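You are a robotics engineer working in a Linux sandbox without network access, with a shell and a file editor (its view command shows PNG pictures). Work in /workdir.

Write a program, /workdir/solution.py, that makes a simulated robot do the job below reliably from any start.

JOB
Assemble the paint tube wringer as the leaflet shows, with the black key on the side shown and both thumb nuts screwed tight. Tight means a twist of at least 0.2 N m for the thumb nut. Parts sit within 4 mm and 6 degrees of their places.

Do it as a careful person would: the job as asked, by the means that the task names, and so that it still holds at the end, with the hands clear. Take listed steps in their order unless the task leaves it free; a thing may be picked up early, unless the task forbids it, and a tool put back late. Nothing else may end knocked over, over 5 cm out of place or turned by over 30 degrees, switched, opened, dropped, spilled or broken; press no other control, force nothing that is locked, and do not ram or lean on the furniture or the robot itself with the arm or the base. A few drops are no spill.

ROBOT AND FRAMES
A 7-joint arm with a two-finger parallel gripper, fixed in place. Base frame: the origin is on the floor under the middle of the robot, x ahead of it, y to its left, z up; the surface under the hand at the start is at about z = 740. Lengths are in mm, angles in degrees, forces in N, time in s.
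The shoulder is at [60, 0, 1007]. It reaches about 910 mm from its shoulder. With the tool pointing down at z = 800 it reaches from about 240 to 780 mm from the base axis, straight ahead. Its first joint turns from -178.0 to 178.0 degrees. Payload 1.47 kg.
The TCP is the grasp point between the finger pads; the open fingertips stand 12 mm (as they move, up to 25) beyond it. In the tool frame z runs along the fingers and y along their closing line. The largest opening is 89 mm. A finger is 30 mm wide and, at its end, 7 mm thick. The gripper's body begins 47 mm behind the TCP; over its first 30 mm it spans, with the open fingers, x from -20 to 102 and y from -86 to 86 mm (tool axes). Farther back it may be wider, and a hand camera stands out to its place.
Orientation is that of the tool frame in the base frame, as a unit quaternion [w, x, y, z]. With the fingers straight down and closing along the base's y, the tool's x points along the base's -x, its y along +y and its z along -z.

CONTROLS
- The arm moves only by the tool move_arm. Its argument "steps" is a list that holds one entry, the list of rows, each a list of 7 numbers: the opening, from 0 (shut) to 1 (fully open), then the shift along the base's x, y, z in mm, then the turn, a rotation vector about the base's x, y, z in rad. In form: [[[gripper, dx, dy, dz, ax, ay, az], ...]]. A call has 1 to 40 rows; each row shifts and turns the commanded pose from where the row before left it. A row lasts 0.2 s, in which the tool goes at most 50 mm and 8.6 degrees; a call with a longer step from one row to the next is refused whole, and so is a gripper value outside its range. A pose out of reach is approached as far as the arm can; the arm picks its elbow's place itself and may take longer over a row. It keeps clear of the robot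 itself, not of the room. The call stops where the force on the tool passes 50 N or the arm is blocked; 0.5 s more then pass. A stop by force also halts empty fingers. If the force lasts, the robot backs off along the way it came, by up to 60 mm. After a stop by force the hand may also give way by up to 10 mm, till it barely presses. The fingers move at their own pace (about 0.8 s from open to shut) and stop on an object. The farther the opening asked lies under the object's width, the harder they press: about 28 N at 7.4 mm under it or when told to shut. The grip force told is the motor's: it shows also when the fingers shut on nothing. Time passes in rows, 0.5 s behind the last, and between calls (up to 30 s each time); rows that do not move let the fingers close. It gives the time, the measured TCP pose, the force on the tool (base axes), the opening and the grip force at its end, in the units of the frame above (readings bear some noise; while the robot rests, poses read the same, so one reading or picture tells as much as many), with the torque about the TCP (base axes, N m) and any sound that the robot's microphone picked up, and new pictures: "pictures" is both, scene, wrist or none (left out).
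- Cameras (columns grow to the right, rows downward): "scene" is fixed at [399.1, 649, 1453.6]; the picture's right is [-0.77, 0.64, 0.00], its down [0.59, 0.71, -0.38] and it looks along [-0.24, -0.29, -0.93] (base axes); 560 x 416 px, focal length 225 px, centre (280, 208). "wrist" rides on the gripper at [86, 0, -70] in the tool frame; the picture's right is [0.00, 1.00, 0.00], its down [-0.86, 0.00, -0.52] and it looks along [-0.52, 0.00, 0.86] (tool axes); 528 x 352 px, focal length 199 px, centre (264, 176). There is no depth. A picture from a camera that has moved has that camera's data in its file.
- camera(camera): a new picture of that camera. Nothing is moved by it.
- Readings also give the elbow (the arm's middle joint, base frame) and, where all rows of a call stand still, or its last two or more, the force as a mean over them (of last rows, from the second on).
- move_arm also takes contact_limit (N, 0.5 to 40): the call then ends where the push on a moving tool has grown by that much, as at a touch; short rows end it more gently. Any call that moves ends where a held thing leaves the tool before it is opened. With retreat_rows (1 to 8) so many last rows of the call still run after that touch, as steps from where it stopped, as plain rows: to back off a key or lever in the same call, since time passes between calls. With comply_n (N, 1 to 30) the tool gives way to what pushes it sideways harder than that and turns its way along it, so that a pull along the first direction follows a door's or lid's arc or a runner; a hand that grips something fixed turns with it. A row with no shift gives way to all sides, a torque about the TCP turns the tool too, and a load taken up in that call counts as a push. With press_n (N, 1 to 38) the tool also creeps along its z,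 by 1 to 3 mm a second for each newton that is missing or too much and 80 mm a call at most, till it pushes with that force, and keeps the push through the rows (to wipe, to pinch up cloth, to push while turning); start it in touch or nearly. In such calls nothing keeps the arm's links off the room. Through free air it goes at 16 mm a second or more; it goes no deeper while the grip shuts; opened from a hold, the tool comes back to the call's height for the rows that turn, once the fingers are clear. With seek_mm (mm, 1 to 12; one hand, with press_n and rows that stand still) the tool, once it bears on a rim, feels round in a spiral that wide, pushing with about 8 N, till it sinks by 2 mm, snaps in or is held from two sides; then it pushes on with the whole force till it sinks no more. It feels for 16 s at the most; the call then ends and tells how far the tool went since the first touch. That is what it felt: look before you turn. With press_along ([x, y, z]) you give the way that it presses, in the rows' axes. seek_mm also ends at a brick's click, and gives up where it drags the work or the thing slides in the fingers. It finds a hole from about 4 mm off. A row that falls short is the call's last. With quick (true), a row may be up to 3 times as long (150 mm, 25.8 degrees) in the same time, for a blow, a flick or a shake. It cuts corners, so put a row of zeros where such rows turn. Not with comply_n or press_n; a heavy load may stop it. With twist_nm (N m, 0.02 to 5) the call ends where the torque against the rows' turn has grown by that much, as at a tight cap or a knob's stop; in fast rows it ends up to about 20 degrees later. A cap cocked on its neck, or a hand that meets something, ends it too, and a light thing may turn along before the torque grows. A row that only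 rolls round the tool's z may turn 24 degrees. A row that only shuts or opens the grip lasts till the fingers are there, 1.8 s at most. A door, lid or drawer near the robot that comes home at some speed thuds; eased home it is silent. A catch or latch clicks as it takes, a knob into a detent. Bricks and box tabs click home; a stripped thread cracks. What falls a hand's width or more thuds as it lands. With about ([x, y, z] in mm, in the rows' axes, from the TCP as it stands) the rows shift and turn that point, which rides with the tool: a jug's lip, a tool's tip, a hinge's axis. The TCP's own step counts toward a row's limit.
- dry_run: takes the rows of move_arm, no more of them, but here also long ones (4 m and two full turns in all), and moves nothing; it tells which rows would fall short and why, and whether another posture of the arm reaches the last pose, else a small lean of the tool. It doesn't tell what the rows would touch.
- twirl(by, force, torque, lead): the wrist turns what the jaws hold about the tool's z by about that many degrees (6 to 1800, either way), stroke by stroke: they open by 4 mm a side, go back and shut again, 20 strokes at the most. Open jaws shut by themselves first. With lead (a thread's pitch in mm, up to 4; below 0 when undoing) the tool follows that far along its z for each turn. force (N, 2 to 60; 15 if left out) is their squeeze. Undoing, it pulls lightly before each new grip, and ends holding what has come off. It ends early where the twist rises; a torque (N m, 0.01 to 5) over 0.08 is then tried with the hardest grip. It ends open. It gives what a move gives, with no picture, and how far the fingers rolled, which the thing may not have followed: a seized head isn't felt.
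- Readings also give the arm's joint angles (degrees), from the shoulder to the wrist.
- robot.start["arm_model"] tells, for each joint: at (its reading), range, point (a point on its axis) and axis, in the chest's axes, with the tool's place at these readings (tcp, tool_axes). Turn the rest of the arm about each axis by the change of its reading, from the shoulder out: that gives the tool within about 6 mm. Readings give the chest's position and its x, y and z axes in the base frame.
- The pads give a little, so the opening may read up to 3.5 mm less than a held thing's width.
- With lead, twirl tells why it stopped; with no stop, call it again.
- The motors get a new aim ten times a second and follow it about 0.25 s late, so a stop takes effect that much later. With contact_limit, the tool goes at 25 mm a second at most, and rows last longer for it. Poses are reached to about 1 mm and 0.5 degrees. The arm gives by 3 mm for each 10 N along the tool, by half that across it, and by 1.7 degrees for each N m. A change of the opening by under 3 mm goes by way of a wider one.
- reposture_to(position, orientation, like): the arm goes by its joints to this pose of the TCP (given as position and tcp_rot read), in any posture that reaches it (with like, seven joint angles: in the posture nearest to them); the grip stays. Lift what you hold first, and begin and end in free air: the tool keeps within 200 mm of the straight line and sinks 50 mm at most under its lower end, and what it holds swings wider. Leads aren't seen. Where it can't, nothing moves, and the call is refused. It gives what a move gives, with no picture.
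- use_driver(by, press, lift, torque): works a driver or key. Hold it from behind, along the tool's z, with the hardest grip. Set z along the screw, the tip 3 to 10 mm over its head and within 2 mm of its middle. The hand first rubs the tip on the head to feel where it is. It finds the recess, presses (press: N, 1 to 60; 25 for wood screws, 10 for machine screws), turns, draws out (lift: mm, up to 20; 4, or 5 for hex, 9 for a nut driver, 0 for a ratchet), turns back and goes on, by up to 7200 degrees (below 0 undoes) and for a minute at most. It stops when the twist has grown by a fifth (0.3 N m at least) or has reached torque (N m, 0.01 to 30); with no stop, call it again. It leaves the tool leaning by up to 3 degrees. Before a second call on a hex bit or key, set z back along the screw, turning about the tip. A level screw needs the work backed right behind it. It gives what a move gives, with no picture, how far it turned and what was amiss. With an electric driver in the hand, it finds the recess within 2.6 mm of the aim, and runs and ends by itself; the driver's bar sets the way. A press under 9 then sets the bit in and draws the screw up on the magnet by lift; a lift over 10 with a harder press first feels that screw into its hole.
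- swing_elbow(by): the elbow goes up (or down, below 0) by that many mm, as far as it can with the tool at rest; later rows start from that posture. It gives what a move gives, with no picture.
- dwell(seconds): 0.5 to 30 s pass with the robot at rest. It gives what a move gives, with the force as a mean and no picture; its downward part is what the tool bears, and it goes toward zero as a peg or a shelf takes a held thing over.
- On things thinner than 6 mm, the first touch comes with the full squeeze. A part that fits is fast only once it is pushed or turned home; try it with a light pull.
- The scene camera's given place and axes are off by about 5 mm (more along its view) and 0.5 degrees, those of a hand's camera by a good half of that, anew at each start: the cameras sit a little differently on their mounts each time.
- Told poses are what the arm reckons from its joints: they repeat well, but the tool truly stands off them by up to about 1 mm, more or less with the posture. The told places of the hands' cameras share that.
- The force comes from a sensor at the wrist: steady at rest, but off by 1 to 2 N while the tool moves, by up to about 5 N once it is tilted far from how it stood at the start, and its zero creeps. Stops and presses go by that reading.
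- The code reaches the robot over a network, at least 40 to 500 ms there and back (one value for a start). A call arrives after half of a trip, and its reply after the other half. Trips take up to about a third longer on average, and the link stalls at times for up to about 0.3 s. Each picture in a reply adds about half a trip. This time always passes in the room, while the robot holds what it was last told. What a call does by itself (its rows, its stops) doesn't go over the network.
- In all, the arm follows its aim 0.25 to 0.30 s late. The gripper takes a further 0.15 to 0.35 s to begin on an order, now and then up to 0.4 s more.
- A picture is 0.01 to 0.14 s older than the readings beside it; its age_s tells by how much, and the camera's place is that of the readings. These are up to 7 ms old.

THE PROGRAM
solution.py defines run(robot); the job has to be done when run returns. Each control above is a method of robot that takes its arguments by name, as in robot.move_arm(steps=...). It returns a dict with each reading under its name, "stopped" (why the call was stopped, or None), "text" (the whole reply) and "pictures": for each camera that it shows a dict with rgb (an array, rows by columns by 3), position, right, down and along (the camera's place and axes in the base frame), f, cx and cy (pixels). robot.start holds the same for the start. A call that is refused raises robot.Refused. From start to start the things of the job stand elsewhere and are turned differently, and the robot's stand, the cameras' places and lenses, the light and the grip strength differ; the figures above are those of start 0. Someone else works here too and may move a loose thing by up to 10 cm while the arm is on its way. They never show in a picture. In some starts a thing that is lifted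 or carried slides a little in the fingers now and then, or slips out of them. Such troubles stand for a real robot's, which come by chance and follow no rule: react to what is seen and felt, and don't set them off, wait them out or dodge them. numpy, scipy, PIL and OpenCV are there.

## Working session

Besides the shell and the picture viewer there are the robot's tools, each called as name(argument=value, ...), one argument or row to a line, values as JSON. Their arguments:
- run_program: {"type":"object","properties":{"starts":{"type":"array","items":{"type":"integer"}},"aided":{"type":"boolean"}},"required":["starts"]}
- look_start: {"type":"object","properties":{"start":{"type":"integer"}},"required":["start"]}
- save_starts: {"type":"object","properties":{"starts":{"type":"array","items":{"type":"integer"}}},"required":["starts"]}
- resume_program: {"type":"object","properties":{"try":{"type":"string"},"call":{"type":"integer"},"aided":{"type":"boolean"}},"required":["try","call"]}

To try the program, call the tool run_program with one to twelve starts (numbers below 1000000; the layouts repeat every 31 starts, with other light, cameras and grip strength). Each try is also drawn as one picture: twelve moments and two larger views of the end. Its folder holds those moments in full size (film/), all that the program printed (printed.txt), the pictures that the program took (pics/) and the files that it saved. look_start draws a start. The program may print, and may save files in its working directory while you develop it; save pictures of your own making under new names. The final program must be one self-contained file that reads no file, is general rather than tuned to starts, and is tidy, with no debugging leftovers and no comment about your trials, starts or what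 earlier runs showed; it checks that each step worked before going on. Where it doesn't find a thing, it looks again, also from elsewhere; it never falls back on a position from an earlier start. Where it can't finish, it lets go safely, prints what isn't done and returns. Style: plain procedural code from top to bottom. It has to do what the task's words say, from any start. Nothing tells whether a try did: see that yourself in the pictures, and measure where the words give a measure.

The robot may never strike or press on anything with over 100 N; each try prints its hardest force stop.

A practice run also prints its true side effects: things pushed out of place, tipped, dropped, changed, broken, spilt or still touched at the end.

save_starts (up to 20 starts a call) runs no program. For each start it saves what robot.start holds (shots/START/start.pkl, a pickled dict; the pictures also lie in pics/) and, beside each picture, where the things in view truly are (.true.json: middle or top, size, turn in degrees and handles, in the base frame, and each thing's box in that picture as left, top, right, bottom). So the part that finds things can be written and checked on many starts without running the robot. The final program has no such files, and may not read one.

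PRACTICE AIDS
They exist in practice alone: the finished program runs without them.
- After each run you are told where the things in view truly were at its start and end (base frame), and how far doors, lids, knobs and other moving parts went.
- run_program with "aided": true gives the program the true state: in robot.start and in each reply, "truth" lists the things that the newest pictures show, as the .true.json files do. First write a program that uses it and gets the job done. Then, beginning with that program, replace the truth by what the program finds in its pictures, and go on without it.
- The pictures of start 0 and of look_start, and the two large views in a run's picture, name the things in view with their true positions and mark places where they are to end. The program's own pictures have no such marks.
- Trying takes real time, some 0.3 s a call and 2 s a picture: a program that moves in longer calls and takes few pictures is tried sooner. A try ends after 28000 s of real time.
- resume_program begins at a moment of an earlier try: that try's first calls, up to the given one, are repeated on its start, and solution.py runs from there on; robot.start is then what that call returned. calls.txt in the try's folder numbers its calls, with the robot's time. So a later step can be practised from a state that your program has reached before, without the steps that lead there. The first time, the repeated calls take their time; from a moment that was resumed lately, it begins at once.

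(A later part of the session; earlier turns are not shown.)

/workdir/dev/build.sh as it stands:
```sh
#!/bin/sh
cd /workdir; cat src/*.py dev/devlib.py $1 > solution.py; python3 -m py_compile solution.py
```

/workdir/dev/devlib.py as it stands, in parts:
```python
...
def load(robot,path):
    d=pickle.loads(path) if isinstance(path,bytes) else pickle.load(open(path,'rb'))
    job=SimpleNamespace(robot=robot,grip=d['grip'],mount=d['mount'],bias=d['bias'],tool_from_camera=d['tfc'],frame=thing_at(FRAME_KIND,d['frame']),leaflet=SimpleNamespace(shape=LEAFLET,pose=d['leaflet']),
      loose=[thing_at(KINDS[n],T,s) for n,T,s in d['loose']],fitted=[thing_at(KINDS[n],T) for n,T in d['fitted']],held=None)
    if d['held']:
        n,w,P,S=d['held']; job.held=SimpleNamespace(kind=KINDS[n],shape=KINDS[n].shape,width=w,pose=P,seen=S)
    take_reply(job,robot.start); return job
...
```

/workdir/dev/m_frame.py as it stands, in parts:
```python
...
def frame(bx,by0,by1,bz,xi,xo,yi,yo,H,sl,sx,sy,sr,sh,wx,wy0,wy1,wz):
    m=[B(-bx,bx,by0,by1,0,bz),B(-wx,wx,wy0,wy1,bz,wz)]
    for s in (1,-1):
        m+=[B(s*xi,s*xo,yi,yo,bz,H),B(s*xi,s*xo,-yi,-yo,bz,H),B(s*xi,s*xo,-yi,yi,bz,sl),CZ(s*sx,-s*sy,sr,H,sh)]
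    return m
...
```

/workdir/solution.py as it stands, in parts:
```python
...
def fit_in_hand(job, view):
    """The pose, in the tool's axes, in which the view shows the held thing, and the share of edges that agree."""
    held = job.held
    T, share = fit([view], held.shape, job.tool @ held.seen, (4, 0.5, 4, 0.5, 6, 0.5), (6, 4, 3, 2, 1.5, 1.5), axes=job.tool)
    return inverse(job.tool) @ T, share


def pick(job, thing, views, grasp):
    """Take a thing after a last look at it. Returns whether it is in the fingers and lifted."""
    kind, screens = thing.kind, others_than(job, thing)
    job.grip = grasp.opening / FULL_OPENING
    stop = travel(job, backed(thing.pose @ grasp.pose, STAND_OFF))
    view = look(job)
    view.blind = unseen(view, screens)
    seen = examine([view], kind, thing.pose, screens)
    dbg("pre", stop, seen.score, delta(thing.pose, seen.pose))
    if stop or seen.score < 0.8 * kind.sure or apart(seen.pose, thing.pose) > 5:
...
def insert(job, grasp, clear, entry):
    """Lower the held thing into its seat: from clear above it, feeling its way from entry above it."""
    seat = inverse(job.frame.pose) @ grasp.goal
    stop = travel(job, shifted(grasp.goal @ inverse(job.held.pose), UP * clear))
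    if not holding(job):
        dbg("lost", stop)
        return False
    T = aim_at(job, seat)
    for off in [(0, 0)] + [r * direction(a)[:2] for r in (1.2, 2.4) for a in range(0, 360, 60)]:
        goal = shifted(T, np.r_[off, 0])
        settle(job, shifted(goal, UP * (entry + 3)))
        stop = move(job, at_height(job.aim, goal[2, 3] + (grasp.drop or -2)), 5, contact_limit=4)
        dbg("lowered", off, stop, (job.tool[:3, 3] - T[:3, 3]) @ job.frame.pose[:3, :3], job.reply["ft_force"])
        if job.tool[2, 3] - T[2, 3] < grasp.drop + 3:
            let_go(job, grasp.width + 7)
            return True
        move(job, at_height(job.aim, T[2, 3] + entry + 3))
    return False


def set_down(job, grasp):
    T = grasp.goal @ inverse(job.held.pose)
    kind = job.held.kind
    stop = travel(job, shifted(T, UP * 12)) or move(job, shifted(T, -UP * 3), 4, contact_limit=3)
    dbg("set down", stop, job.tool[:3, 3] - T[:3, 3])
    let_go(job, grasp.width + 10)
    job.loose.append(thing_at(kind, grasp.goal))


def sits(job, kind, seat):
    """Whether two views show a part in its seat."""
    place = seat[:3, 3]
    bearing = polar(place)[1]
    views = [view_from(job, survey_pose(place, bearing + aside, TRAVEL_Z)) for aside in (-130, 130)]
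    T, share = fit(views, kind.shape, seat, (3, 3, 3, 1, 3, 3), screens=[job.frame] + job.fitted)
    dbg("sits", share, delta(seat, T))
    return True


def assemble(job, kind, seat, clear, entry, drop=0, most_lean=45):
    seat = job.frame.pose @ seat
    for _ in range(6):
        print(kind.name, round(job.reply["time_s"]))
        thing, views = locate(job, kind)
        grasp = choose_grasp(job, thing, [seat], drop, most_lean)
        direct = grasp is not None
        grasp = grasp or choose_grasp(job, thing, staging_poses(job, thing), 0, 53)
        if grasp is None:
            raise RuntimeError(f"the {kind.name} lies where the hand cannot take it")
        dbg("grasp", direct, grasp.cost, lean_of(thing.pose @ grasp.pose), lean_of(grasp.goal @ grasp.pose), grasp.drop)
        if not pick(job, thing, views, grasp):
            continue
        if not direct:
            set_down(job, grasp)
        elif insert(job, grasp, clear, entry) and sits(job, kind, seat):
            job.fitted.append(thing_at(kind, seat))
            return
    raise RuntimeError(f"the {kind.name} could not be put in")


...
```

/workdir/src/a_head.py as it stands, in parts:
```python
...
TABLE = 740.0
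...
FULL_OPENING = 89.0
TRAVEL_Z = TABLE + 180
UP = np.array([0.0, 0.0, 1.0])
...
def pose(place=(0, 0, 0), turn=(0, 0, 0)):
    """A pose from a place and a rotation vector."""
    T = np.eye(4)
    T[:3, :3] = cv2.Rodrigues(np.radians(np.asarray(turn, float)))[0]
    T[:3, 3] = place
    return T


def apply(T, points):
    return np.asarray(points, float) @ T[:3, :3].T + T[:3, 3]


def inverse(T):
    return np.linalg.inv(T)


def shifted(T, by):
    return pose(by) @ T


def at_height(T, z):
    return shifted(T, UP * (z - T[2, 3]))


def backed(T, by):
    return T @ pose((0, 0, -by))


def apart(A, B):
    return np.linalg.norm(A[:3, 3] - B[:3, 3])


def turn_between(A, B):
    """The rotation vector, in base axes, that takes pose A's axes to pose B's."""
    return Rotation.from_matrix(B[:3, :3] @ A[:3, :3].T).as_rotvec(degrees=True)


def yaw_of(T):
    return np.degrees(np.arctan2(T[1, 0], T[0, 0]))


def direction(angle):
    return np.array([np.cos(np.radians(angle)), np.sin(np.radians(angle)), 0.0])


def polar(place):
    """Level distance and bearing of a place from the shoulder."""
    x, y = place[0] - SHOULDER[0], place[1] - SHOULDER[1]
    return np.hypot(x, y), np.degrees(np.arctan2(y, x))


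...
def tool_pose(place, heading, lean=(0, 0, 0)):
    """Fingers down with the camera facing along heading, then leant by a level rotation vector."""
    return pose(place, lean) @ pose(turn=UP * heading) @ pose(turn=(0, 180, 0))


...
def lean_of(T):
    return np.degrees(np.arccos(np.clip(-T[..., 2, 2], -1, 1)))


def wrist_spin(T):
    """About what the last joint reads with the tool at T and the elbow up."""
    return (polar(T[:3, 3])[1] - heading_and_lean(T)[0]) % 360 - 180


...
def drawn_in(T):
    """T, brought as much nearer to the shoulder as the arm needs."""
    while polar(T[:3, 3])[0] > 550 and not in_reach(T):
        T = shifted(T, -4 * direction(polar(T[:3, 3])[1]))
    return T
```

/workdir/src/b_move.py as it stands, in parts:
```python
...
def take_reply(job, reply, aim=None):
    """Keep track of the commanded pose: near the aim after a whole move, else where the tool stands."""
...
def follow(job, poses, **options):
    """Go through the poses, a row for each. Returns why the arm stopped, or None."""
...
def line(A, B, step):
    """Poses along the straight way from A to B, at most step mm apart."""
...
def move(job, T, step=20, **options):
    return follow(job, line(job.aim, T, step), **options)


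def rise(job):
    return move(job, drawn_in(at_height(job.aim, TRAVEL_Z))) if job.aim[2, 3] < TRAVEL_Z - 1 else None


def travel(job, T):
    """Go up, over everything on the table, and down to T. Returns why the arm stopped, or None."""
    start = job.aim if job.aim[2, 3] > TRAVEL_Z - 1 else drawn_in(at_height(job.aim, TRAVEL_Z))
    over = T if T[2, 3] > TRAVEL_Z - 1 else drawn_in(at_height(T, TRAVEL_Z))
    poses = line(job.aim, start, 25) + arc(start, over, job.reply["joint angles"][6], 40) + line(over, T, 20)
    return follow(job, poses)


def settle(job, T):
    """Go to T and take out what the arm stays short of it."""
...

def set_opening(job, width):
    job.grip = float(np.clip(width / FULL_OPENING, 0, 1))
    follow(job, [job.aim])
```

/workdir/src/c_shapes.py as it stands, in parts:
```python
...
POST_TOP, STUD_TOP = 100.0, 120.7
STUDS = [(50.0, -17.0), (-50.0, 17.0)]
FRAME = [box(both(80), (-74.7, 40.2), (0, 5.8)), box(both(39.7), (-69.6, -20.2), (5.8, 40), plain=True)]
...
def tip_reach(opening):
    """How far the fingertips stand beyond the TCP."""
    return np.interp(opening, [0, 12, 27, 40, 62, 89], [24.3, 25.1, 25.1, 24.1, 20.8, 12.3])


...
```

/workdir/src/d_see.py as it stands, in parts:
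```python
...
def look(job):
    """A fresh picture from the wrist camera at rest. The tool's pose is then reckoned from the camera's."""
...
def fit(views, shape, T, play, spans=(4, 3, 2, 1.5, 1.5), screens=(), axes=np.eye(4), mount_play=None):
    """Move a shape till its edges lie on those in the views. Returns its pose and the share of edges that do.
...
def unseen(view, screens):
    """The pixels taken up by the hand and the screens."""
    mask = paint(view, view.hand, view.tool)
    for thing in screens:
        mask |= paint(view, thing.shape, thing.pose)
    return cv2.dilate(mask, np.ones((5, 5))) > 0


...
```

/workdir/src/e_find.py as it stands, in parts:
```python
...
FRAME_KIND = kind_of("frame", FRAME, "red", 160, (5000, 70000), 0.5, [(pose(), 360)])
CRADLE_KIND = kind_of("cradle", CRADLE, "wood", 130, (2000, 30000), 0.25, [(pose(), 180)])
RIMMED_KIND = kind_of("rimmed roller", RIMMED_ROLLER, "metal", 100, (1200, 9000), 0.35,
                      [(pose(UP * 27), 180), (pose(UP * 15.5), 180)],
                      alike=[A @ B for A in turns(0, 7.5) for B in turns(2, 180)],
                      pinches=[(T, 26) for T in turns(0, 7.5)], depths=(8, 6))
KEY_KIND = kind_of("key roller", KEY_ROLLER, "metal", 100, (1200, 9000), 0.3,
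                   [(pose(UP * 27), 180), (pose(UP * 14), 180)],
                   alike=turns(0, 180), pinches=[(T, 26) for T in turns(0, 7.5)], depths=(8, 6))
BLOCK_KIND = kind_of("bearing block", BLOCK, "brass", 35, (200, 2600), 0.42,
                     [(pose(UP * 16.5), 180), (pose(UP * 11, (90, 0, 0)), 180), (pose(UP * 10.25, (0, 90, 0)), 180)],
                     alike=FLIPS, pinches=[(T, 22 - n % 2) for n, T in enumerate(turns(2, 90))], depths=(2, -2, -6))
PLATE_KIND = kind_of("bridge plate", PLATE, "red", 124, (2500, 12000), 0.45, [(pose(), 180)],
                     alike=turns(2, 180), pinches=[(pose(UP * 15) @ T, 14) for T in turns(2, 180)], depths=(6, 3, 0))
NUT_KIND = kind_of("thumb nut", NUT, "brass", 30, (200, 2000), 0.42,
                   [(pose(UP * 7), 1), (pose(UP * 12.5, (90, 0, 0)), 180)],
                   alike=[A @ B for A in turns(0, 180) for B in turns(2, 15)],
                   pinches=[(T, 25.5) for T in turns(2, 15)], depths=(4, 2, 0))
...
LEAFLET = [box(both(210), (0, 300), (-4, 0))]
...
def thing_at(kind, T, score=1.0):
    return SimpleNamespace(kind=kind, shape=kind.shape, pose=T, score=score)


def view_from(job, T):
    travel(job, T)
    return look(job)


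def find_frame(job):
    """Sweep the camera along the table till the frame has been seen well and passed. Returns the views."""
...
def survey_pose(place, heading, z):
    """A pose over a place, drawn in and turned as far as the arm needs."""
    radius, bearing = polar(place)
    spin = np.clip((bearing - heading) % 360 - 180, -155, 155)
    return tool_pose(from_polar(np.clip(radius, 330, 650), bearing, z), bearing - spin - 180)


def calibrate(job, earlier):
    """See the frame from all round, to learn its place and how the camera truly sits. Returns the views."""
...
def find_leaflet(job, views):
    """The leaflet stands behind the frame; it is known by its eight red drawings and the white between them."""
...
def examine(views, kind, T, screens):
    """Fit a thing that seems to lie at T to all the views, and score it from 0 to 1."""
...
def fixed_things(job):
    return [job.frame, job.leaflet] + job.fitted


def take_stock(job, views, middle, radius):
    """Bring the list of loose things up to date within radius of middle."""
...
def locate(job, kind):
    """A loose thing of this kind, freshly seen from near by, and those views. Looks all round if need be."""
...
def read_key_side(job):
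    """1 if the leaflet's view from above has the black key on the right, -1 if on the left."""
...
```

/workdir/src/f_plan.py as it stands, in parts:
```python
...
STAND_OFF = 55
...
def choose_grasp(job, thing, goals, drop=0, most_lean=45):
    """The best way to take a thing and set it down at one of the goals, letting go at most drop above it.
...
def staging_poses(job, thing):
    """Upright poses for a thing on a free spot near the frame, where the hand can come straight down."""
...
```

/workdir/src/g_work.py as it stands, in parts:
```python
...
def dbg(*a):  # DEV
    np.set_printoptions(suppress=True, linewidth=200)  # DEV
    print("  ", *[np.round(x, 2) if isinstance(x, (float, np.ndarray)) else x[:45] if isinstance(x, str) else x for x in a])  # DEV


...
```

View /workdir/dev/a.png

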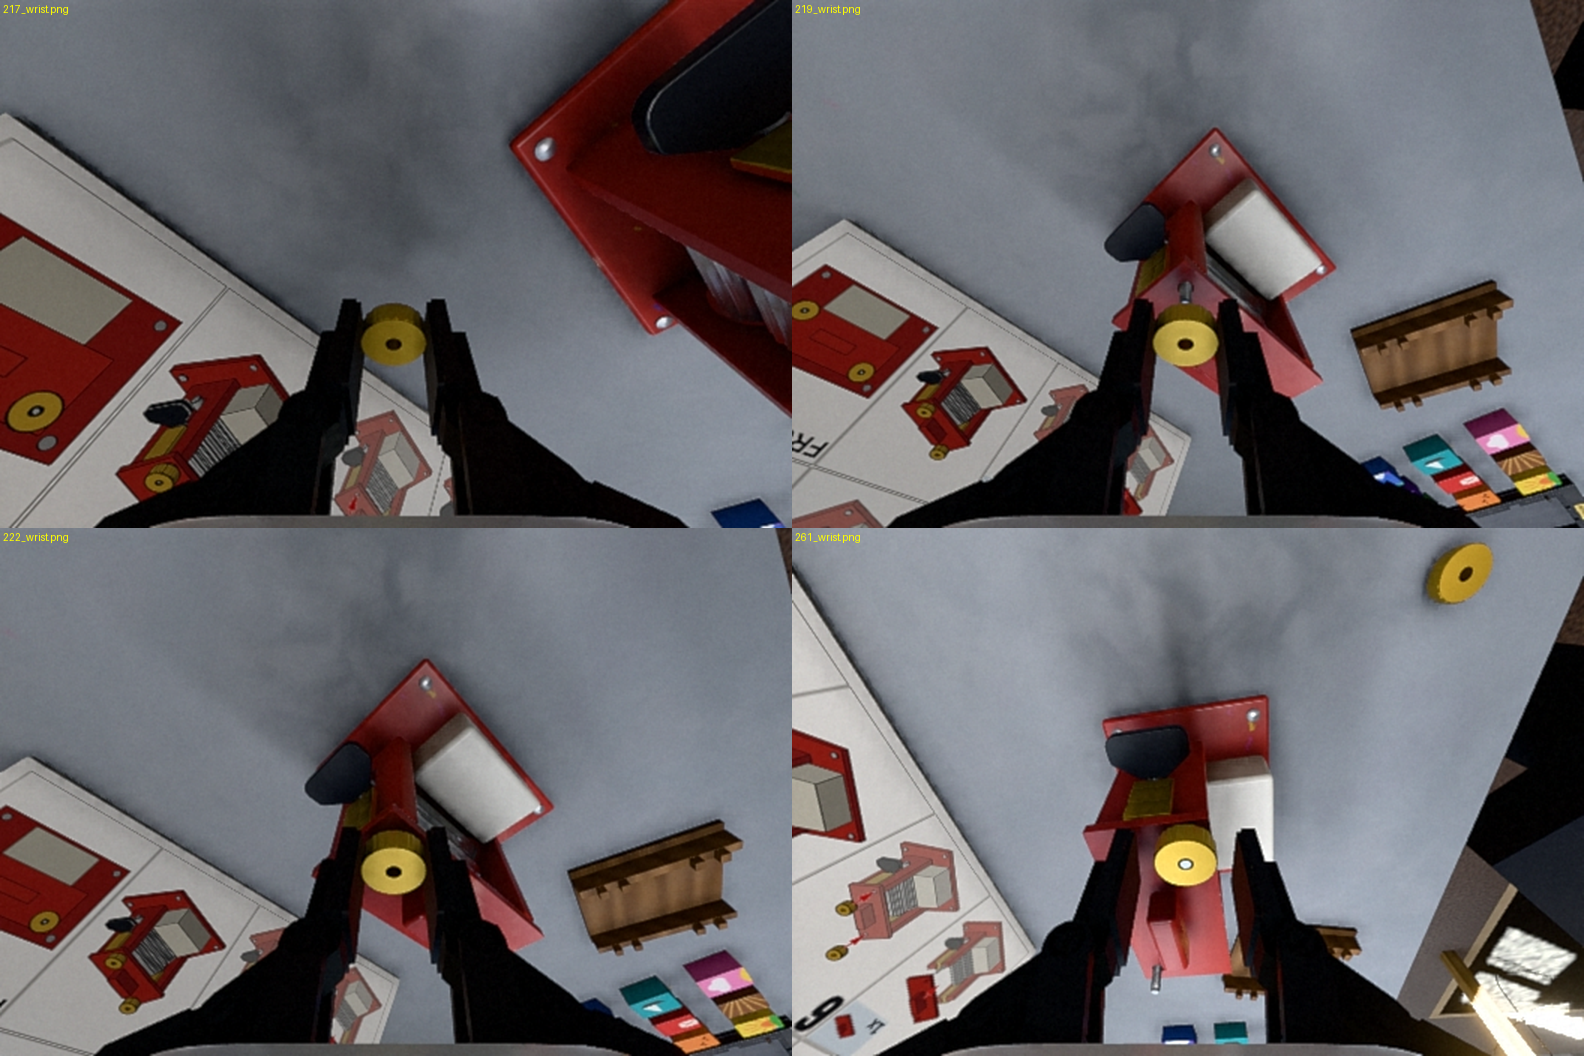

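```bash
cd /workdir && cat runs/014_start0/printed.txt | cut -c1-330; cat runs/015_start0/printed.txt | cut -c1-250 | head -40
```

```text
time_s: 411.3
position: [464.2, 287.3, 880.8]
tcp_rot: [0.0, 0.71, -0.705, 0.0]
ft_force: [0.4, -0.2, 0.8]
mean force: [0.44, -0.22, 0.81]
torque: [0.05, 0.06, -0.01]
opening: 38.7
finger_force: 0.1
joint angles: [34.8, 10.7, 0.6, 118.7, -0.1, 50.5, 125.1]
elbow: [147.0, 61.0, 1285.1]
chest position: [0.0, -0.0, 1006.9]
chest axes: [[1.0, 0.0, 0.0], [0.0, 1.0, 0.0], [0.0, 0.0, 1.0]]
fingers rolled: 180.0
strokes: 2
{'stopped': None, 'time_s': 411.3, 'position': [464.2, 287.3, 880.8], 'tcp_rot': [0.0, 0.71, -0.705, 0.0], 'ft_force': [0.4, -0.2, 0.8], 'mean force': [0.44, -0.22, 0.81], 'torque': [0.05, 0.06, -0.01], 'opening': 38.7, 'finger_force': 0.1, 'joint angles': [34.8, 10.7, 0.6, 118.7, -0.1, 50.5, 125.1], 'elbow': [147.0, 61.0, 1285.
   [ 49.93 -17.06 119.41] 0.79

   -0.32 38.7 [0.5, -0.3, 1.1] [0.05, 0.07, -0.01] 125.4 440.3 [ 49.98 -17.01 118.49] 0.79

   -1.38 38.7 [0.5, -0.1, 0.8] [0.03, 0.08, -0.01] 126.0 469.3 [ 49.91 -17.09 117.36] 0.81

   -1.77 38.7 [0.6, -0.4, 1.0] [0.08, 0.09, -0.02] 126.2 498.3 [ 49.95 -17.04 116.41] 0.83

   -1.45 38.7 [0.7, -0.3, 1.0] [0.07, 0.1, -0.02] 125.9 526.9 [ 49.92 -17.08 115.33] 0.83

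   -1.81 38.7 [0.4, -0.2, 1.1] [0.05, 0.06, -0.02] 125.9 556.2 [ 49.94 -17.06 114.29] 0.79

   -2.11 39.6 [0.8, -0.3, 0.9] [0.05, 0.11, -0.02] -3.1 613.9 [ 50.06 -17.   113.87] 0.65
time_s: 590.1
position: [463.5, 286.5, 878.7]
tcp_rot: [-0.004, 0.931, 0.366, 0.007]
ft_force: [0.4, 0.0, 1.0]
mean force: [0.64, -0.08, 0.94]
torque: [0.01, 0.07, -0.02]
opening: 39.6
finger_force: 0.1
joint angles: [18.6, 10.7, 17.3, 119.9, -3.7, 49.1, -4.9]
elbow: [153.0, 48.2, 1286.0]
chest position: [0.0, -0.0, 1006.9]
chest axes: [[1.0, 0.0, 0.0], [0.0, 1.0, 0.0], [0.0, 0.0, 1.0]]
fingers rolled: 213.0
strokes: 4
stopped: the twist at the wrist rose to the torque asked for
{'stopped': None, 'ft_force': [0.9, 0.1, 0.9], 'torque': [0.02, 0.1, 0.03], 'opening': 25.5, 'finger_force': 28.5, "joints allow a turn about the tool's z of": [180.0, -210.0]} -5.0 [463.5, 286.5, 878.7] 591.6
{'stopped': None, 'ft_force': [0.8, -0.3, 1.5], 'torque': [0.07, 0.1, 0.19], 'opening': 25.5, 'finger_force': 27.8, "joints allow a turn about the tool's z of": [180.0, -210.0]} -3.3 [463.6, 286.6, 878.7] 592.9
{'stopped': None, 'ft_force': [0.7, -0.2, 1.2], 'torque': [0.04, 0.08, 0.16], 'opening': 25.5, 'finger_force': 28.2, "joints allow a turn about the tool's z of": [180.0, -180.0]} -1.2 [463.5, 286.6, 878.7] 594.2
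{'stopped': None, 'ft_force': [1.0, 0.0, 1.0], 'torque': [0.06, 0.08, 0.2], 'opening': 25.5, 'finger_force': 28.2, "joints allow a turn about the tool's z of": [180.0, -180.0]} 0.9 [463.5, 286.6, 878.7] 595.5
{'stopped': None, 'ft_force': [0.5, -0.4, 2.4], 'torque': [0.07, 0.14, 0.17], 'opening': 26.0, 'finger_force': 28.2, "joints allow a turn about the tool's z of": [170.0, -180.0]} 2.8 [463.7, 286.6, 878.7] 596.8
{'stopped': None, 'ft_force': [0.8, 0.0, 1.2], 'torque': [0.0, 0.15, 0.09], 'opening': 26.0, 'finger_force': 27.5, "joints allow a turn about the tool's z of": [170.0, -220.0]} 4.9 [463.6, 286.7, 878.7] 598.1
{'stopped': None, 'ft_force': [1.1, -0.1, 0.9], 'torque': [0.06, 0.09, 0.09], 'opening': 26.0, 'finger_force': 28.3, "joints allow a turn about the tool's z of": [170.0, -220.0]} 7.0 [463.6, 286.7, 878.7] 599.4
{'stopped': None, 'ft_force': [0.5, -0.4, 2.2], 'torque': [0.02, 0.13, 0.1], 'opening': 26.0, 'finger_force': 27.9, "joints allow a turn about the tool's z of": [170.0, -190.0]} 9.2 [463.6, 286.8, 878.7] 600.6
{'stopped': None, 'ft_force': [0.5, -0.2, 1.3], 'torque': [-0.01, 0.11, 0.1], 'opening': 26.0, 'finger_force': 27.5, "joints allow a turn about the tool's z of": [170.0, -190.0]} 10.9 [463.5, 286.8, 878.7] 601.9
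{'stopped': None, 'ft_force': [0.6, -0.4, 1.3], 'torque': [0.06, 0.15, 0.02], 'opening': 26.0, 'finger_force': 28.2, "joints allow a turn about the tool's z of": [160.0, -190.0]} 13.0 [463.5, 286.8, 878.7] 603.2
{'stopped': None, 'ft_force': [0.6, -0.1, 0.9], 'torque': [0.02, 0.13, 0.03], 'opening': 25.5, 'finger_force': 27.6, "joints allow a turn about the tool's z of": [160.0, -230.0]} 15.0 [463.5, 286.8, 878.7] 604.5
```

```bash
cd /workdir && cat > dev/main3.py <<'EOF'
def tr(job):
    look(job); print('   ',[(t['name'][:6],t['centre'],t['yaw']) for t in job.reply['truth'] if t['name'] in('thumb nut','bridge plate') and t['centre'][2]>800])
def roll(job, by, **options):
    count = int(abs(by) / 23) + 1
    turn = job.aim[:3, 2] * by / count
    rows = [[job.grip, 0, 0, 0, 0, 0, 0]] + [[job.grip, 0, 0, 0, *np.radians(turn).tolist()]] * count
    take_reply(job, job.robot.move_arm(steps=[rows], **options), job.aim @ pose(turn=UP * by))
    return job.reply["stopped"]
def st(job,*a):
    r=job.reply; dbg(*a,r['stopped'],r['joint angles'][6],apply(inverse(job.frame.pose),job.tool[:3,3]),r['ft_force'],r['torque'],r['opening'],r['finger_force'],r['time_s'])
def run(robot):
    job=load(robot,'/workdir/runs/013_start0/s3.pkl')
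    tr(job); st(job,'start')
    for n in range(10):
        job.grip=31.5/89
        roll(job,-150-job.reply['joint angles'][6]); st(job,'back')
        job.grip=18/89
        stop=roll(job,300,twist_nm=0.08); st(job,'fwd')
        tr(job)
        if stop: break
    set_opening(job,31.5)
    h=yaw_of(job.frame.pose)+105-90
    cands=[tool_pose(job.aim[:3,3],h+a) for a in (0,180)]
    T=min(cands,key=lambda T:abs(wrist_spin(T)+50))
    roll(job,wrist_spin(T)-job.reply['joint angles'][6]); st(job,'turned')
    move(job,at_height(T,TABLE+109+24.5),2,contact_limit=4); st(job,'down')
    j=job.reply['joint angles'][6]
    for tq in (0.25,0.3,0.4,0.5):
        r=robot.twirl(by=45,force=15,torque=tq); take_reply(job,r); job.grip=r['opening']/89
        st(job,'twirl',tq,r['fingers rolled'],r['strokes'])
        tr(job)
        roll(job,j-job.reply['joint angles'][6])
EOF
sh dev/build.sh dev/main3.py
```

```text
(no output)
```

resume_program(
  try="013_start0",
  call=192,
  aided=true,
)

```text
start 0: the program ran to its end; ended at 535 s after 40 calls; force stops 0; side effects: none; picture: runs/017_start0/film.png
truly, at the start (base frame, mm): rimmed roller middle [175.0, 421.0, 767.0], turned -61.0 degrees; key roller middle [248.0, 446.0, 767.0], turned -61.0 degrees; bearing block middle [500.0, 393.0, 756.0], turned 59.0 degrees; bearing block middle [563.0, 80.0, 756.0], turned 146.0 degrees; bridge plate middle [536.0, 168.0, 752.0], turned -126.0 degrees; thumb nut middle [575.0, 369.0, 747.0], turned 88.0 degrees; thumb nut middle [408.0, 120.0, 747.0], turned -71.0 degrees; roller cradle middle [208.0, 439.0, 754.0], turned -61.0 degrees; leaflet middle [667.0, 516.0, 873.0], turned -48.0 degrees
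truly, at the end (base frame, mm): bridge plate middle [441.0, 335.0, 852.0], turned -45.0 degrees; thumb nut middle [464.0, 287.0, 853.0], turned 60.0 degrees; thumb nut middle [408.0, 120.0, 747.0], turned -71.0 degrees; leaflet middle [667.0, 516.0, 873.0], turned -48.0 degrees; roller cradle middle [208.0, 439.0, 754.0], turned -61.0 degrees
e', [441.0, 335.0, 852.0], -45.0), ('thumb ', [464.0, 287.0, 856.0], -94.0)]
   back None -145.4 [ 51.   -17.68 142.55] [0.5, -0.6, 0.7] [0.1, 0.06, 0.0] 31.7 0.1 431.0
   fwd None 150.1 [ 50.37 -17.59 141.75] [0.3, 0.0, 1.0] [0.07, 0.1, -0.01] 25.5 27.6 435.9
    [('bridge', [441.0, 335.0, 852.0], -45.0), ('thumb ', [464.0, 287.0, 856.0], -37.0)]
   back None -145.3 [ 50.46 -18.14 140.68] [0.8, -0.1, 1.2] [0.04, 0.11, -0.01] 31.7 0.1 440.9
   fwd None 150.0 [ 50.22 -17.78 140.28] [0.6, 0.3, 1.0] [0.04, 0.06, 0.01] 25.3 27.2 445.6
    [('bridge', [441.0, 335.0, 852.0], -45.0), ('thumb ', [464.0, 287.0, 855.0], 23.0)]
   back None -145.5 [ 50.62 -17.72 142.08] [0.3, -0.3, 1.1] [0.06, 0.05, -0.02] 31.7 0.0 452.1
   fwd None 149.7 [ 50.18 -17.43 140.38] [-0.8, 1.1, 1.0] [0.06, 0.02, 0.02] 25.3 26.9 456.4
    [('bridge', [441.0, 335.0, 852.0], -45.0), ('thumb ', [464.0, 287.0, 854.0], 82.0)]
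   back None -144.9 [ 50.57 -17.67 140.91] [0.7, -0.1, 1.2] [0.01, 0.1, -0.03] 31.7 0.2 461.7
   fwd None 150.1 [ 50.16 -17.31 140.71] [-1.1, 2.1, 1.1] [0.1, 0.05, 0.02] 25.3 19.9 465.8
    [('bridge', [441.0, 335.0, 852.0], -45.0), ('thumb ', [464.0, 287.0, 853.0], 141.0)]
   back None -146.0 [ 50.98 -17.78 141.65] [0.2, -0.1, 1.2] [0.03, 0.03, -0.01] 31.7 0.0 470.6
   fwd stopped in row 6: the torque grew by the amou -82.1 [ 51.3  -17.85 140.84] [0.3, -1.3, 1.3] [0.02, 0.12, -0.12] 25.3 26.8 472.8
    [('bridge', [441.0, 335.0, 852.0], -45.0), ('thumb ', [464.0, 287.0, 853.0], 75.0)]
   turned None -113.9 [ 49.52 -16.99 140.88] [0.7, -0.2, 1.2] [0.04, 0.1, -0.02] 31.2 0.0 476.3
   down None -110.5 [ 50.26 -17.55 134.07] [0.8, -0.4, 1.1] [0.07, 0.12, -0.01] 31.2 0.1 477.8
   twirl 0.25 1.0 2 the twist at the wrist rose to the torque ask -101.3 [ 50.58 -17.03 133.77] [0.7, -0.4, 0.9] [0.07, 0.1, -0.02] 38.5 0.1 490.2
    [('bridge', [441.0, 335.0, 852.0], -45.0), ('thumb ', [464.0, 287.0, 853.0], 65.0)]
   twirl 0.3 45.0 2 None -63.3 [ 50.62 -17.68 133.51] [0.5, 0.1, 1.2] [0.01, 0.07, -0.02] 38.5 0.0 507.1
    [('bridge', [441.0, 335.0, 852.0], -45.0), ('thumb ', [464.0, 287.0, 853.0], 61.0)]
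   twirl 0.4 45.0 2 None -66.4 [ 50.01 -17.39 133.63] [0.6, 0.0, 0.9] [0.03, 0.08, -0.02] 39.6 0.0 523.6
    [('bridge', [441.0, 335.0, 852.0], -45.0), ('thumb ', [464.0, 287.0, 853.0], 61.0)]
   twirl 0.5 45.0 1 None -65.4 [ 50.13 -17.51 133.38] [0.7, -0.2, 0.9] [0.06, 0.08, -0.02] 39.2 0.0 533.1
    [('bridge', [441.0, 335.0, 852.0], -45.0), ('thumb ', [464.0, 287.0, 853.0], 60.0)]
```

```bash
cd /workdir
python3 - <<'EOF'
import re
p='/workdir/src/b_move.py'; s=open(p).read()
s=s.replace('''def set_opening(job, width):''','''def roll(job, by, **options):
    """Set the fingers, then turn the tool about its own axis; above 0 is clockwise, seen from behind."""
    count = int(abs(by) / 23) + 1
    turn = np.radians(job.aim[:3, 2] * by / count).tolist()
    rows = [[job.grip, 0, 0, 0, 0, 0, 0]] + [[job.grip, 0, 0, 0, *turn]] * count
    take_reply(job, job.robot.move_arm(steps=[rows], **options), job.aim @ pose(turn=UP * by))
    return job.reply["stopped"]


def set_opening(job, width):''')
open(p,'w').write(s)
p='/workdir/src/e_find.py'; s=open(p).read()
s=s.replace('''def view_from(job, T):
    travel(job, T)
''','''def view_from(job, T):
    if job.grip < 1:
        rise(job)
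        job.grip = 1.0
    travel(job, T)
''')
open(p,'w').write(s)
EOF
cat > src/g_work.py <<'EOF'
# ---------------------------------------------------------------- picking and placing

def others_than(job, thing):
    return fixed_things(job) + [other for other in job.loose if other is not thing and other.kind is not CRADLE_KIND]


def holding(job):
    """Whether the fingers still hold their thing. If not, it is noted as lying where it left them."""
    held = job.held
    if held is not None and not -5 < job.reply["opening"] - held.width < 3:
        dbg("LOST", job.reply["opening"], job.reply["stopped"], in_frame(job, job.tool), job.reply["time_s"])  # DEV
        job.loose.append(thing_at(held.kind, at_height(job.tool @ held.pose, TABLE + 15)))
        let_go(job, held.width + 7)
    return job.held is not None


def let_go(job, opening):
    set_opening(job, opening)
    job.held = None
    move(job, drawn_in(backed(job.aim, 45)), 15)


def fit_in_hand(job, view, seen):
    """The pose, in the tool's axes, in which the view shows the held thing, and the share of edges that agree."""
    T, share = fit([view], job.held.shape, job.tool @ seen, (4, 0.5, 4, 0.5, 6, 0.5), (6, 4, 3, 2, 1.5, 1.5), axes=job.tool)
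    return inverse(job.tool) @ T, share


def check_hold(job, view):
    """Follow up a slide of the held thing in the fingers."""
    held = job.held
    seen, share = fit_in_hand(job, view, held.seen)
    dbg("in hand", job.reply["opening"], share, delta(held.seen, seen), true_hold(job))  # DEV
    if apart(seen, held.seen) > 2.2 or np.linalg.norm(turn_between(held.seen, seen)) > 3.5:
        held.pose, held.seen = seen @ inverse(held.seen) @ held.pose, seen
        dbg("SLID", true_hold(job))  # DEV


def pick(job, thing, views, grasp):
    """Take a thing after a last look at it. Returns whether it is in the fingers and lifted."""
    kind, screens = thing.kind, others_than(job, thing)
    job.grip = grasp.opening / FULL_OPENING
    stop = travel(job, backed(thing.pose @ grasp.pose, STAND_OFF))
    view = look(job)
    view.blind = unseen(view, screens)
    seen = examine([view], kind, thing.pose, screens)
    dbg("pre", stop, seen.score, delta(thing.pose, seen.pose))  # DEV
    if stop or seen.score < 0.8 * kind.sure or apart(seen.pose, thing.pose) > 5:
        return False
    thing.pose, share = fit(views + [view] * 2, kind.shape, seen.pose, (3, 3, 1, 0.3, 0.3, 3), (2, 1.5, 1.5), screens)
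    dbg("multi", share, delta(seen.pose, thing.pose), thing.pose[:3, 3], yaw_of(thing.pose), true_near(job, kind, thing.pose))  # DEV
    T = thing.pose @ grasp.pose
    stop = settle(job, backed(T, 45)) or move(job, T, 5, contact_limit=4)
    if stop:
        dbg("down", stop, delta(T, job.tool), job.reply["ft_force"])  # DEV
        move(job, backed(job.aim, 40))
        return False
    set_opening(job, 0)
    view = look(job)
    placed, share = fit([view], kind.shape, thing.pose, (2, 2, 0.1, 0.3, 0.3, 3), (4, 3, 2, 1.5, 1.5), screens)
    in_hand = inverse(job.tool) @ placed
    job.held = SimpleNamespace(kind=kind, shape=kind.shape, width=grasp.width, pose=in_hand)
    job.loose.remove(thing)
    dbg("shut", job.reply["opening"], job.reply["finger_force"], share, delta(inverse(grasp.pose), in_hand), true_hold(job))  # DEV
    if not holding(job):
        return False
    job.held.seen, _ = fit_in_hand(job, view, in_hand)
    lifted = shifted(job.aim, UP * 12)
    follow(job, line(job.aim, lifted, 6) + line(lifted, backed(lifted, 35), 15))
    if holding(job):
        check_hold(job, look(job))
    return holding(job)


def frame_seen(job, view, screens):
    """The frame's pose as this view has it, which takes out the arm's error in this posture."""
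    T, share = fit([view], FRAME, job.frame.pose, (1.5, 1.5, 1, 0.1, 0.1, 0.3), (3, 2, 1.5, 1.5), job.fitted + screens)
    dbg("frame", share, delta(job.frame.pose, T))  # DEV
    return T if share > 0.5 else job.frame.pose


def insert(job, grasp, clear, entry):
    """Lower the held thing into its seat: from clear above it, feeling its way from entry above it."""
    held, seat = job.held, inverse(job.frame.pose) @ grasp.goal
    travel(job, shifted(grasp.goal @ inverse(held.pose), UP * clear))
    for off in [(0, 0, 0)] + [reach * direction(angle) for reach in (1.2, 2.4) for angle in range(0, 360, 60)]:
        if not holding(job):
            return False
        view = look(job)
        check_hold(job, view)
        T = frame_seen(job, view, [thing_at(held.kind, job.tool @ held.pose)]) @ seat @ inverse(held.pose)
        settle(job, shifted(T, off + UP * (entry + 3)))
        stop = move(job, at_height(job.aim, T[2, 3] + (grasp.drop or -2)), 5, contact_limit=10)
        dbg("lowered", np.array(off)[:2], stop, (job.tool[:3, 3] - T[:3, 3]) @ job.frame.pose[:3, :3], job.reply["ft_force"])  # DEV
        if holding(job) and job.tool[2, 3] - T[2, 3] < grasp.drop + 3:
            let_go(job, grasp.width + 7)
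            return True
        move(job, at_height(job.aim, max(T[2, 3] + entry + 5, job.aim[2, 3])))
    return False


def set_down(job, goal):
    """Put the held thing down on the table at goal."""
    held = job.held
    travel(job, shifted(goal @ inverse(held.pose), UP * 15))
    if holding(job):
        check_hold(job, look(job))
        stop = move(job, shifted(goal @ inverse(held.pose), -UP * 4), 4, contact_limit=3)
        dbg("set down", stop, delta(goal, job.tool @ held.pose))  # DEV
        let_go(job, held.width + 10)
        job.loose.append(thing_at(held.kind, goal))


def put_back(job):
    """Put whatever is held back where it was taken."""
    if holding(job):
        set_down(job, job.taken_from)


def sits(job, kind, seat, within=3.0):
    """Whether two views show a part in its seat."""
    place = seat[:3, 3]
    poses = [survey_pose(place, polar(place)[1] + aside, TRAVEL_Z) for aside in (-130, 130)]
    poses.sort(key=lambda T: abs(wrist_spin(T) - job.reply["joint angles"][6]))
    views = [view_from(job, T) for T in poses]
    T, share = fit(views, kind.shape, seat, (3, 3, 3, 1, 3, 3), screens=[job.frame] + job.fitted)
    dbg("sits", share, delta(seat, T), true_near(job, kind, seat))  # DEV
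    return share > 0.45 and apart(T, seat) < within and np.linalg.norm(turn_between(seat, T)) < 5


def assemble(job, kind, seat, clear, entry, drop=0):
    """Fetch a part of this kind and put it into its seat, given in the frame's axes."""
    seat = job.frame.pose @ seat
    for _ in range(8):
        dbg("==", kind.name, job.reply["time_s"], job.reply["joint angles"])  # DEV
        thing, views = locate(job, kind)
        grasp = choose_grasp(job, thing, [seat], drop)
        direct = grasp is not None
        grasp = grasp or choose_grasp(job, thing, staging_poses(job, thing), 0, 53)
        if grasp is None:
            raise RuntimeError(f"the {kind.name} lies where the hand cannot take it")
        dbg("grasp", direct, grasp.cost, lean_of(thing.pose @ grasp.pose), lean_of(grasp.goal @ grasp.pose), grasp.drop)  # DEV
        if not pick(job, thing, views, grasp):
            continue
        job.taken_from = thing.pose
        if not direct:
            set_down(job, grasp.goal)
        elif insert(job, grasp, clear, entry) and sits(job, kind, seat):
            job.fitted.append(thing_at(kind, seat))
            return
        put_back(job)
    raise RuntimeError(f"the {kind.name} could not be put in")


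# ---------------------------------------------------------------- the nuts

NUT_SET_ON, NUT_SEATED = 119.5, 113.0
NUT_CLEAR, NUT_SQUEEZE = 31.5, 17.0


def run_down(job):
    """Spin the nut between the fingers down its stud, stroke by stroke. Returns whether it came to bear."""
    for _ in range(12):
        job.grip = NUT_CLEAR / FULL_OPENING
        roll(job, -150 - job.reply["joint angles"][6])
        job.grip = NUT_SQUEEZE / FULL_OPENING
        stop = roll(job, 300, twist_nm=0.08)
        dbg("stroke", stop, job.reply["joint angles"][6], job.reply["opening"], job.reply["ft_force"], in_frame(job, job.tool))  # DEV
        if stop or job.reply["opening"] < 22:
            break
    set_opening(job, NUT_CLEAR)
    return bool(stop)


def tighten(job, T):
    """Twist the nut from the pose T. Returns whether it stood up to more than the twist asked for.

    The pads slip at little more than that, so after a slip a lower twist is tried as the proof.
    """
    for torque in (0.3, 0.26, 0.23, 0.23):
        roll(job, wrist_spin(T) - wrist_spin(job.aim))
        settle(job, T)
        take_reply(job, job.robot.twirl(by=50, torque=torque))
        job.grip = job.reply["opening"] / FULL_OPENING
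        dbg("twirl", torque, job.reply["stopped"], job.reply["fingers rolled"], job.reply["joint angles"][6])  # DEV
        if "twist" in (job.reply["stopped"] or ""):
            return True
    return False


def screw_on(job, stud):
    """Put a nut on a stud and screw it tight. The fingers work across the plate, clear of its rib."""
    assemble(job, NUT_KIND, pose((*stud, NUT_SET_ON)), 18, 9)
    job.fitted.pop()
    seat = pose((*stud, NUT_SEATED))
    grips = [tool_pose((*stud, NUT_SEATED + 2 + tip_reach(26)), heading) for heading in (10, 190)]
    grip = min(grips, key=lambda G: abs(wrist_spin(job.frame.pose @ G) + 60))
    for _ in range(3):
        job.grip = (NUT_CLEAR + 3) / FULL_OPENING
        travel(job, backed(job.frame.pose @ grip, 25))
        T = frame_seen(job, look(job), []) @ grip
        stop = settle(job, backed(T, 16)) or move(job, T, 4, contact_limit=4)
        tight = not stop and run_down(job) and tighten(job, T)
        let_go(job, NUT_CLEAR + 3)
        if tight and sits(job, NUT_KIND, job.frame.pose @ seat, 2.0):
            job.fitted.append(thing_at(NUT_KIND, job.frame.pose @ seat))
            return
    raise RuntimeError("a thumb nut could not be screwed tight")


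# ---------------------------------------------------------------- the job

def run(robot):
    job = SimpleNamespace(robot=robot, grip=1.0, mount=np.eye(4), bias=np.eye(4), tool_from_camera=None,
                          loose=[], fitted=[], held=None)
    take_reply(job, robot.start)
    try:
        views = find_frame(job)
        views += calibrate(job, views)
        job.leaflet = find_leaflet(job, views)
        take_stock(job, views, job.frame.pose[:3, 3], 420)
        side = read_key_side(job)
        save(job, "s0")  # DEV
        assemble(job, RIMMED_KIND, pose(UP * 34), 105, 82, 22)
        save(job, "s1")  # DEV
        assemble(job, KEY_KIND, pose(UP * 60, UP * (90 - 90 * side)), 79, 54, 10)
        save(job, "s2")  # DEV
        for x in (50, -50):
            assemble(job, BLOCK_KIND, pose((x, 0, 81.5)), 45, 35, 6)
            save(job, "s3" if x > 0 else "s4")  # DEV
        assemble(job, PLATE_KIND, pose(UP * POST_TOP), 33, 21)
        save(job, "s5")  # DEV
        for stud in STUDS:
            screw_on(job, stud)
            save(job, "s6" if stud[0] > 0 else "s7")  # DEV
        print("The wringer is assembled and both thumb nuts are tight.")
    except (RuntimeError, robot.Refused) as trouble:
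        order = ["rimmed roller", "key roller", "first bearing block", "second bearing block", "bridge plate",
                 "first thumb nut", "second thumb nut"]
        print(f"Stopped: {trouble}. Not done: {', '.join(order[len(job.fitted):])}.")
        put_back(job)
    rise(job)
    finish(job)  # DEV
EOF
cat > dev/devlib.py <<'EOF'


import pickle, time as _time
_T0=_time.time()
KINDS={k.name:k for k in (CRADLE_KIND,RIMMED_KIND,KEY_KIND,BLOCK_KIND,PLATE_KIND,NUT_KIND)}
def dbg(*a):
    np.set_printoptions(suppress=True, linewidth=200)
    print("  ", *[np.round(x, 2) if isinstance(x, (float, np.ndarray)) else x[:60] if isinstance(x, str) else x for x in a])
def delta(A, B):
    return np.r_[B[:3, 3] - A[:3, 3], turn_between(A, B)]
def in_frame(job,T):
    return apply(inverse(job.frame.pose),T[:3,3])
def _true(job,kind,T):
    c=[t for t in job.reply.get('truth') or [] if t['name']==kind.name]
    if not c: return None
    p=apply(T,(0,0,12)) if kind is PLATE_KIND else T[:3,3]
    t=min(c,key=lambda t:np.linalg.norm(np.array(t['centre'])-p))
    return t,np.array(t['centre'])-p
def true_near(job,kind,T):
    r=_true(job,kind,T)
    return '' if r is None else 'TRUE %s %s'%(np.round(r[1],1),{k:v for k,v in r[0].items() if k in('yaw','tilt')})
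def true_hold(job):
    r=_true(job,job.held.kind,job.tool@job.held.pose)
    return '' if r is None else 'TRUE %s %s'%(np.round(r[1]@job.tool[:3,:3],1),{k:v for k,v in r[0].items() if k in('tilt',)})
def finish(job):
    print('\n'*3+' '*1500+'\nEND fitted',len(job.fitted),'t',job.reply['time_s'],'real',round(_time.time()-_T0),'cpu',round(_time.process_time()))
def save(job,name):
    d=dict(frame=job.frame.pose,mount=job.mount,leaflet=job.leaflet.pose,loose=[(t.kind.name,t.pose,t.score) for t in job.loose],fitted=[(t.kind.name,t.pose) for t in job.fitted],
      tfc=job.tool_from_camera,bias=job.bias,grip=job.grip,held=None if job.held is None else (job.held.kind.name,job.held.width,job.held.pose,job.held.seen),t=job.reply['time_s'])
    pickle.dump(d,open(name+'.pkl','wb')); print('saved',name,job.reply['time_s'])
def load(robot,path):
    d=pickle.loads(path) if isinstance(path,bytes) else pickle.load(open(path,'rb'))
    job=SimpleNamespace(robot=robot,grip=d['grip'],mount=d['mount'],bias=d['bias'],tool_from_camera=d['tfc'],frame=thing_at(FRAME_KIND,d['frame']),leaflet=SimpleNamespace(shape=LEAFLET,pose=d['leaflet']),
      loose=[thing_at(KINDS[n],T,s) for n,T,s in d['loose']],fitted=[thing_at(KINDS[n],T) for n,T in d['fitted']],held=None)
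    if d['held']:
        n,w,P,S=d['held']; job.held=SimpleNamespace(kind=KINDS[n],shape=KINDS[n].shape,width=w,pose=P,seen=S)
    take_reply(job,robot.start); return job
EOF
sh dev/build.sh; python3 -c "
import json;print(json.load(open('/workdir/shots/6/pics/000_scene.true.json'))['things'][:9])"
```

```text
[{'name': 'rimmed roller', 'centre': [604.0, 379.0, 767.0], 'size': [124.0, 31.0, 31.0], 'yaw': -126.0, 'tilt': 0, 'foot_top_z': [752.0, 782.0], 'box': [248, 238, 289, 249]}, {'name': 'key roller', 'centre': [658.0, 323.0, 767.0], 'size': [150.0, 44.0, 26.0], 'yaw': -126.0, 'tilt': 0, 'foot_top_z': [754.0, 780.0], 'box': [249, 218, 295, 229]}, {'name': 'bearing block', 'centre': [488.0, 65.0, 756.0], 'size': [21.0, 22.0, 33.0], 'yaw': 83.0, 'tilt': 0, 'foot_top_z': [740.0, 773.0], 'box': [357, 213, 368, 225]}, {'name': 'bearing block', 'centre': [536.0, -31.0, 756.0], 'size': [21.0, 22.0, 33.0], 'yaw': 25.0, 'tilt': 0, 'foot_top_z': [740.0, 773.0], 'box': [365, 192, 374, 204]}, {'name': 'bridge plate', 'centre': [636.0, -130.0, 752.0], 'size': [124.0, 56.0, 24.0], 'yaw': 78.0, 'tilt': 0, 'foot_top_z': [740.0, 764.0], 'box': [347, 167, 381, 185]}, {'name': 'thumb nut', 'centre': [697.0, 171.0, 749.0], 'size': [26.0, 26.0, 14.0], 'yaw': -48.0, 'tilt': 15, 'foot_top_z': [737.0, 760.0], 'box': [295, 196, 301, 203]}, {'name': 'thumb nut', 'centre': [733.0, 59.0, 747.0], 'size': [26.0, 26.0, 14.0], 'yaw': -133.0, 'tilt': 0, 'foot_top_z': [740.0, 754.0], 'box': [310, 179, 317, 185]}, {'name': 'roller cradle', 'centre': [635.0, 356.0, 754.0], 'size': [128.0, 130.0, 29.0], 'yaw': -126.0, 'tilt': 0, 'foot_top_z': [740.0, 769.0], 'box': [248, 218, 290, 256]}]
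```

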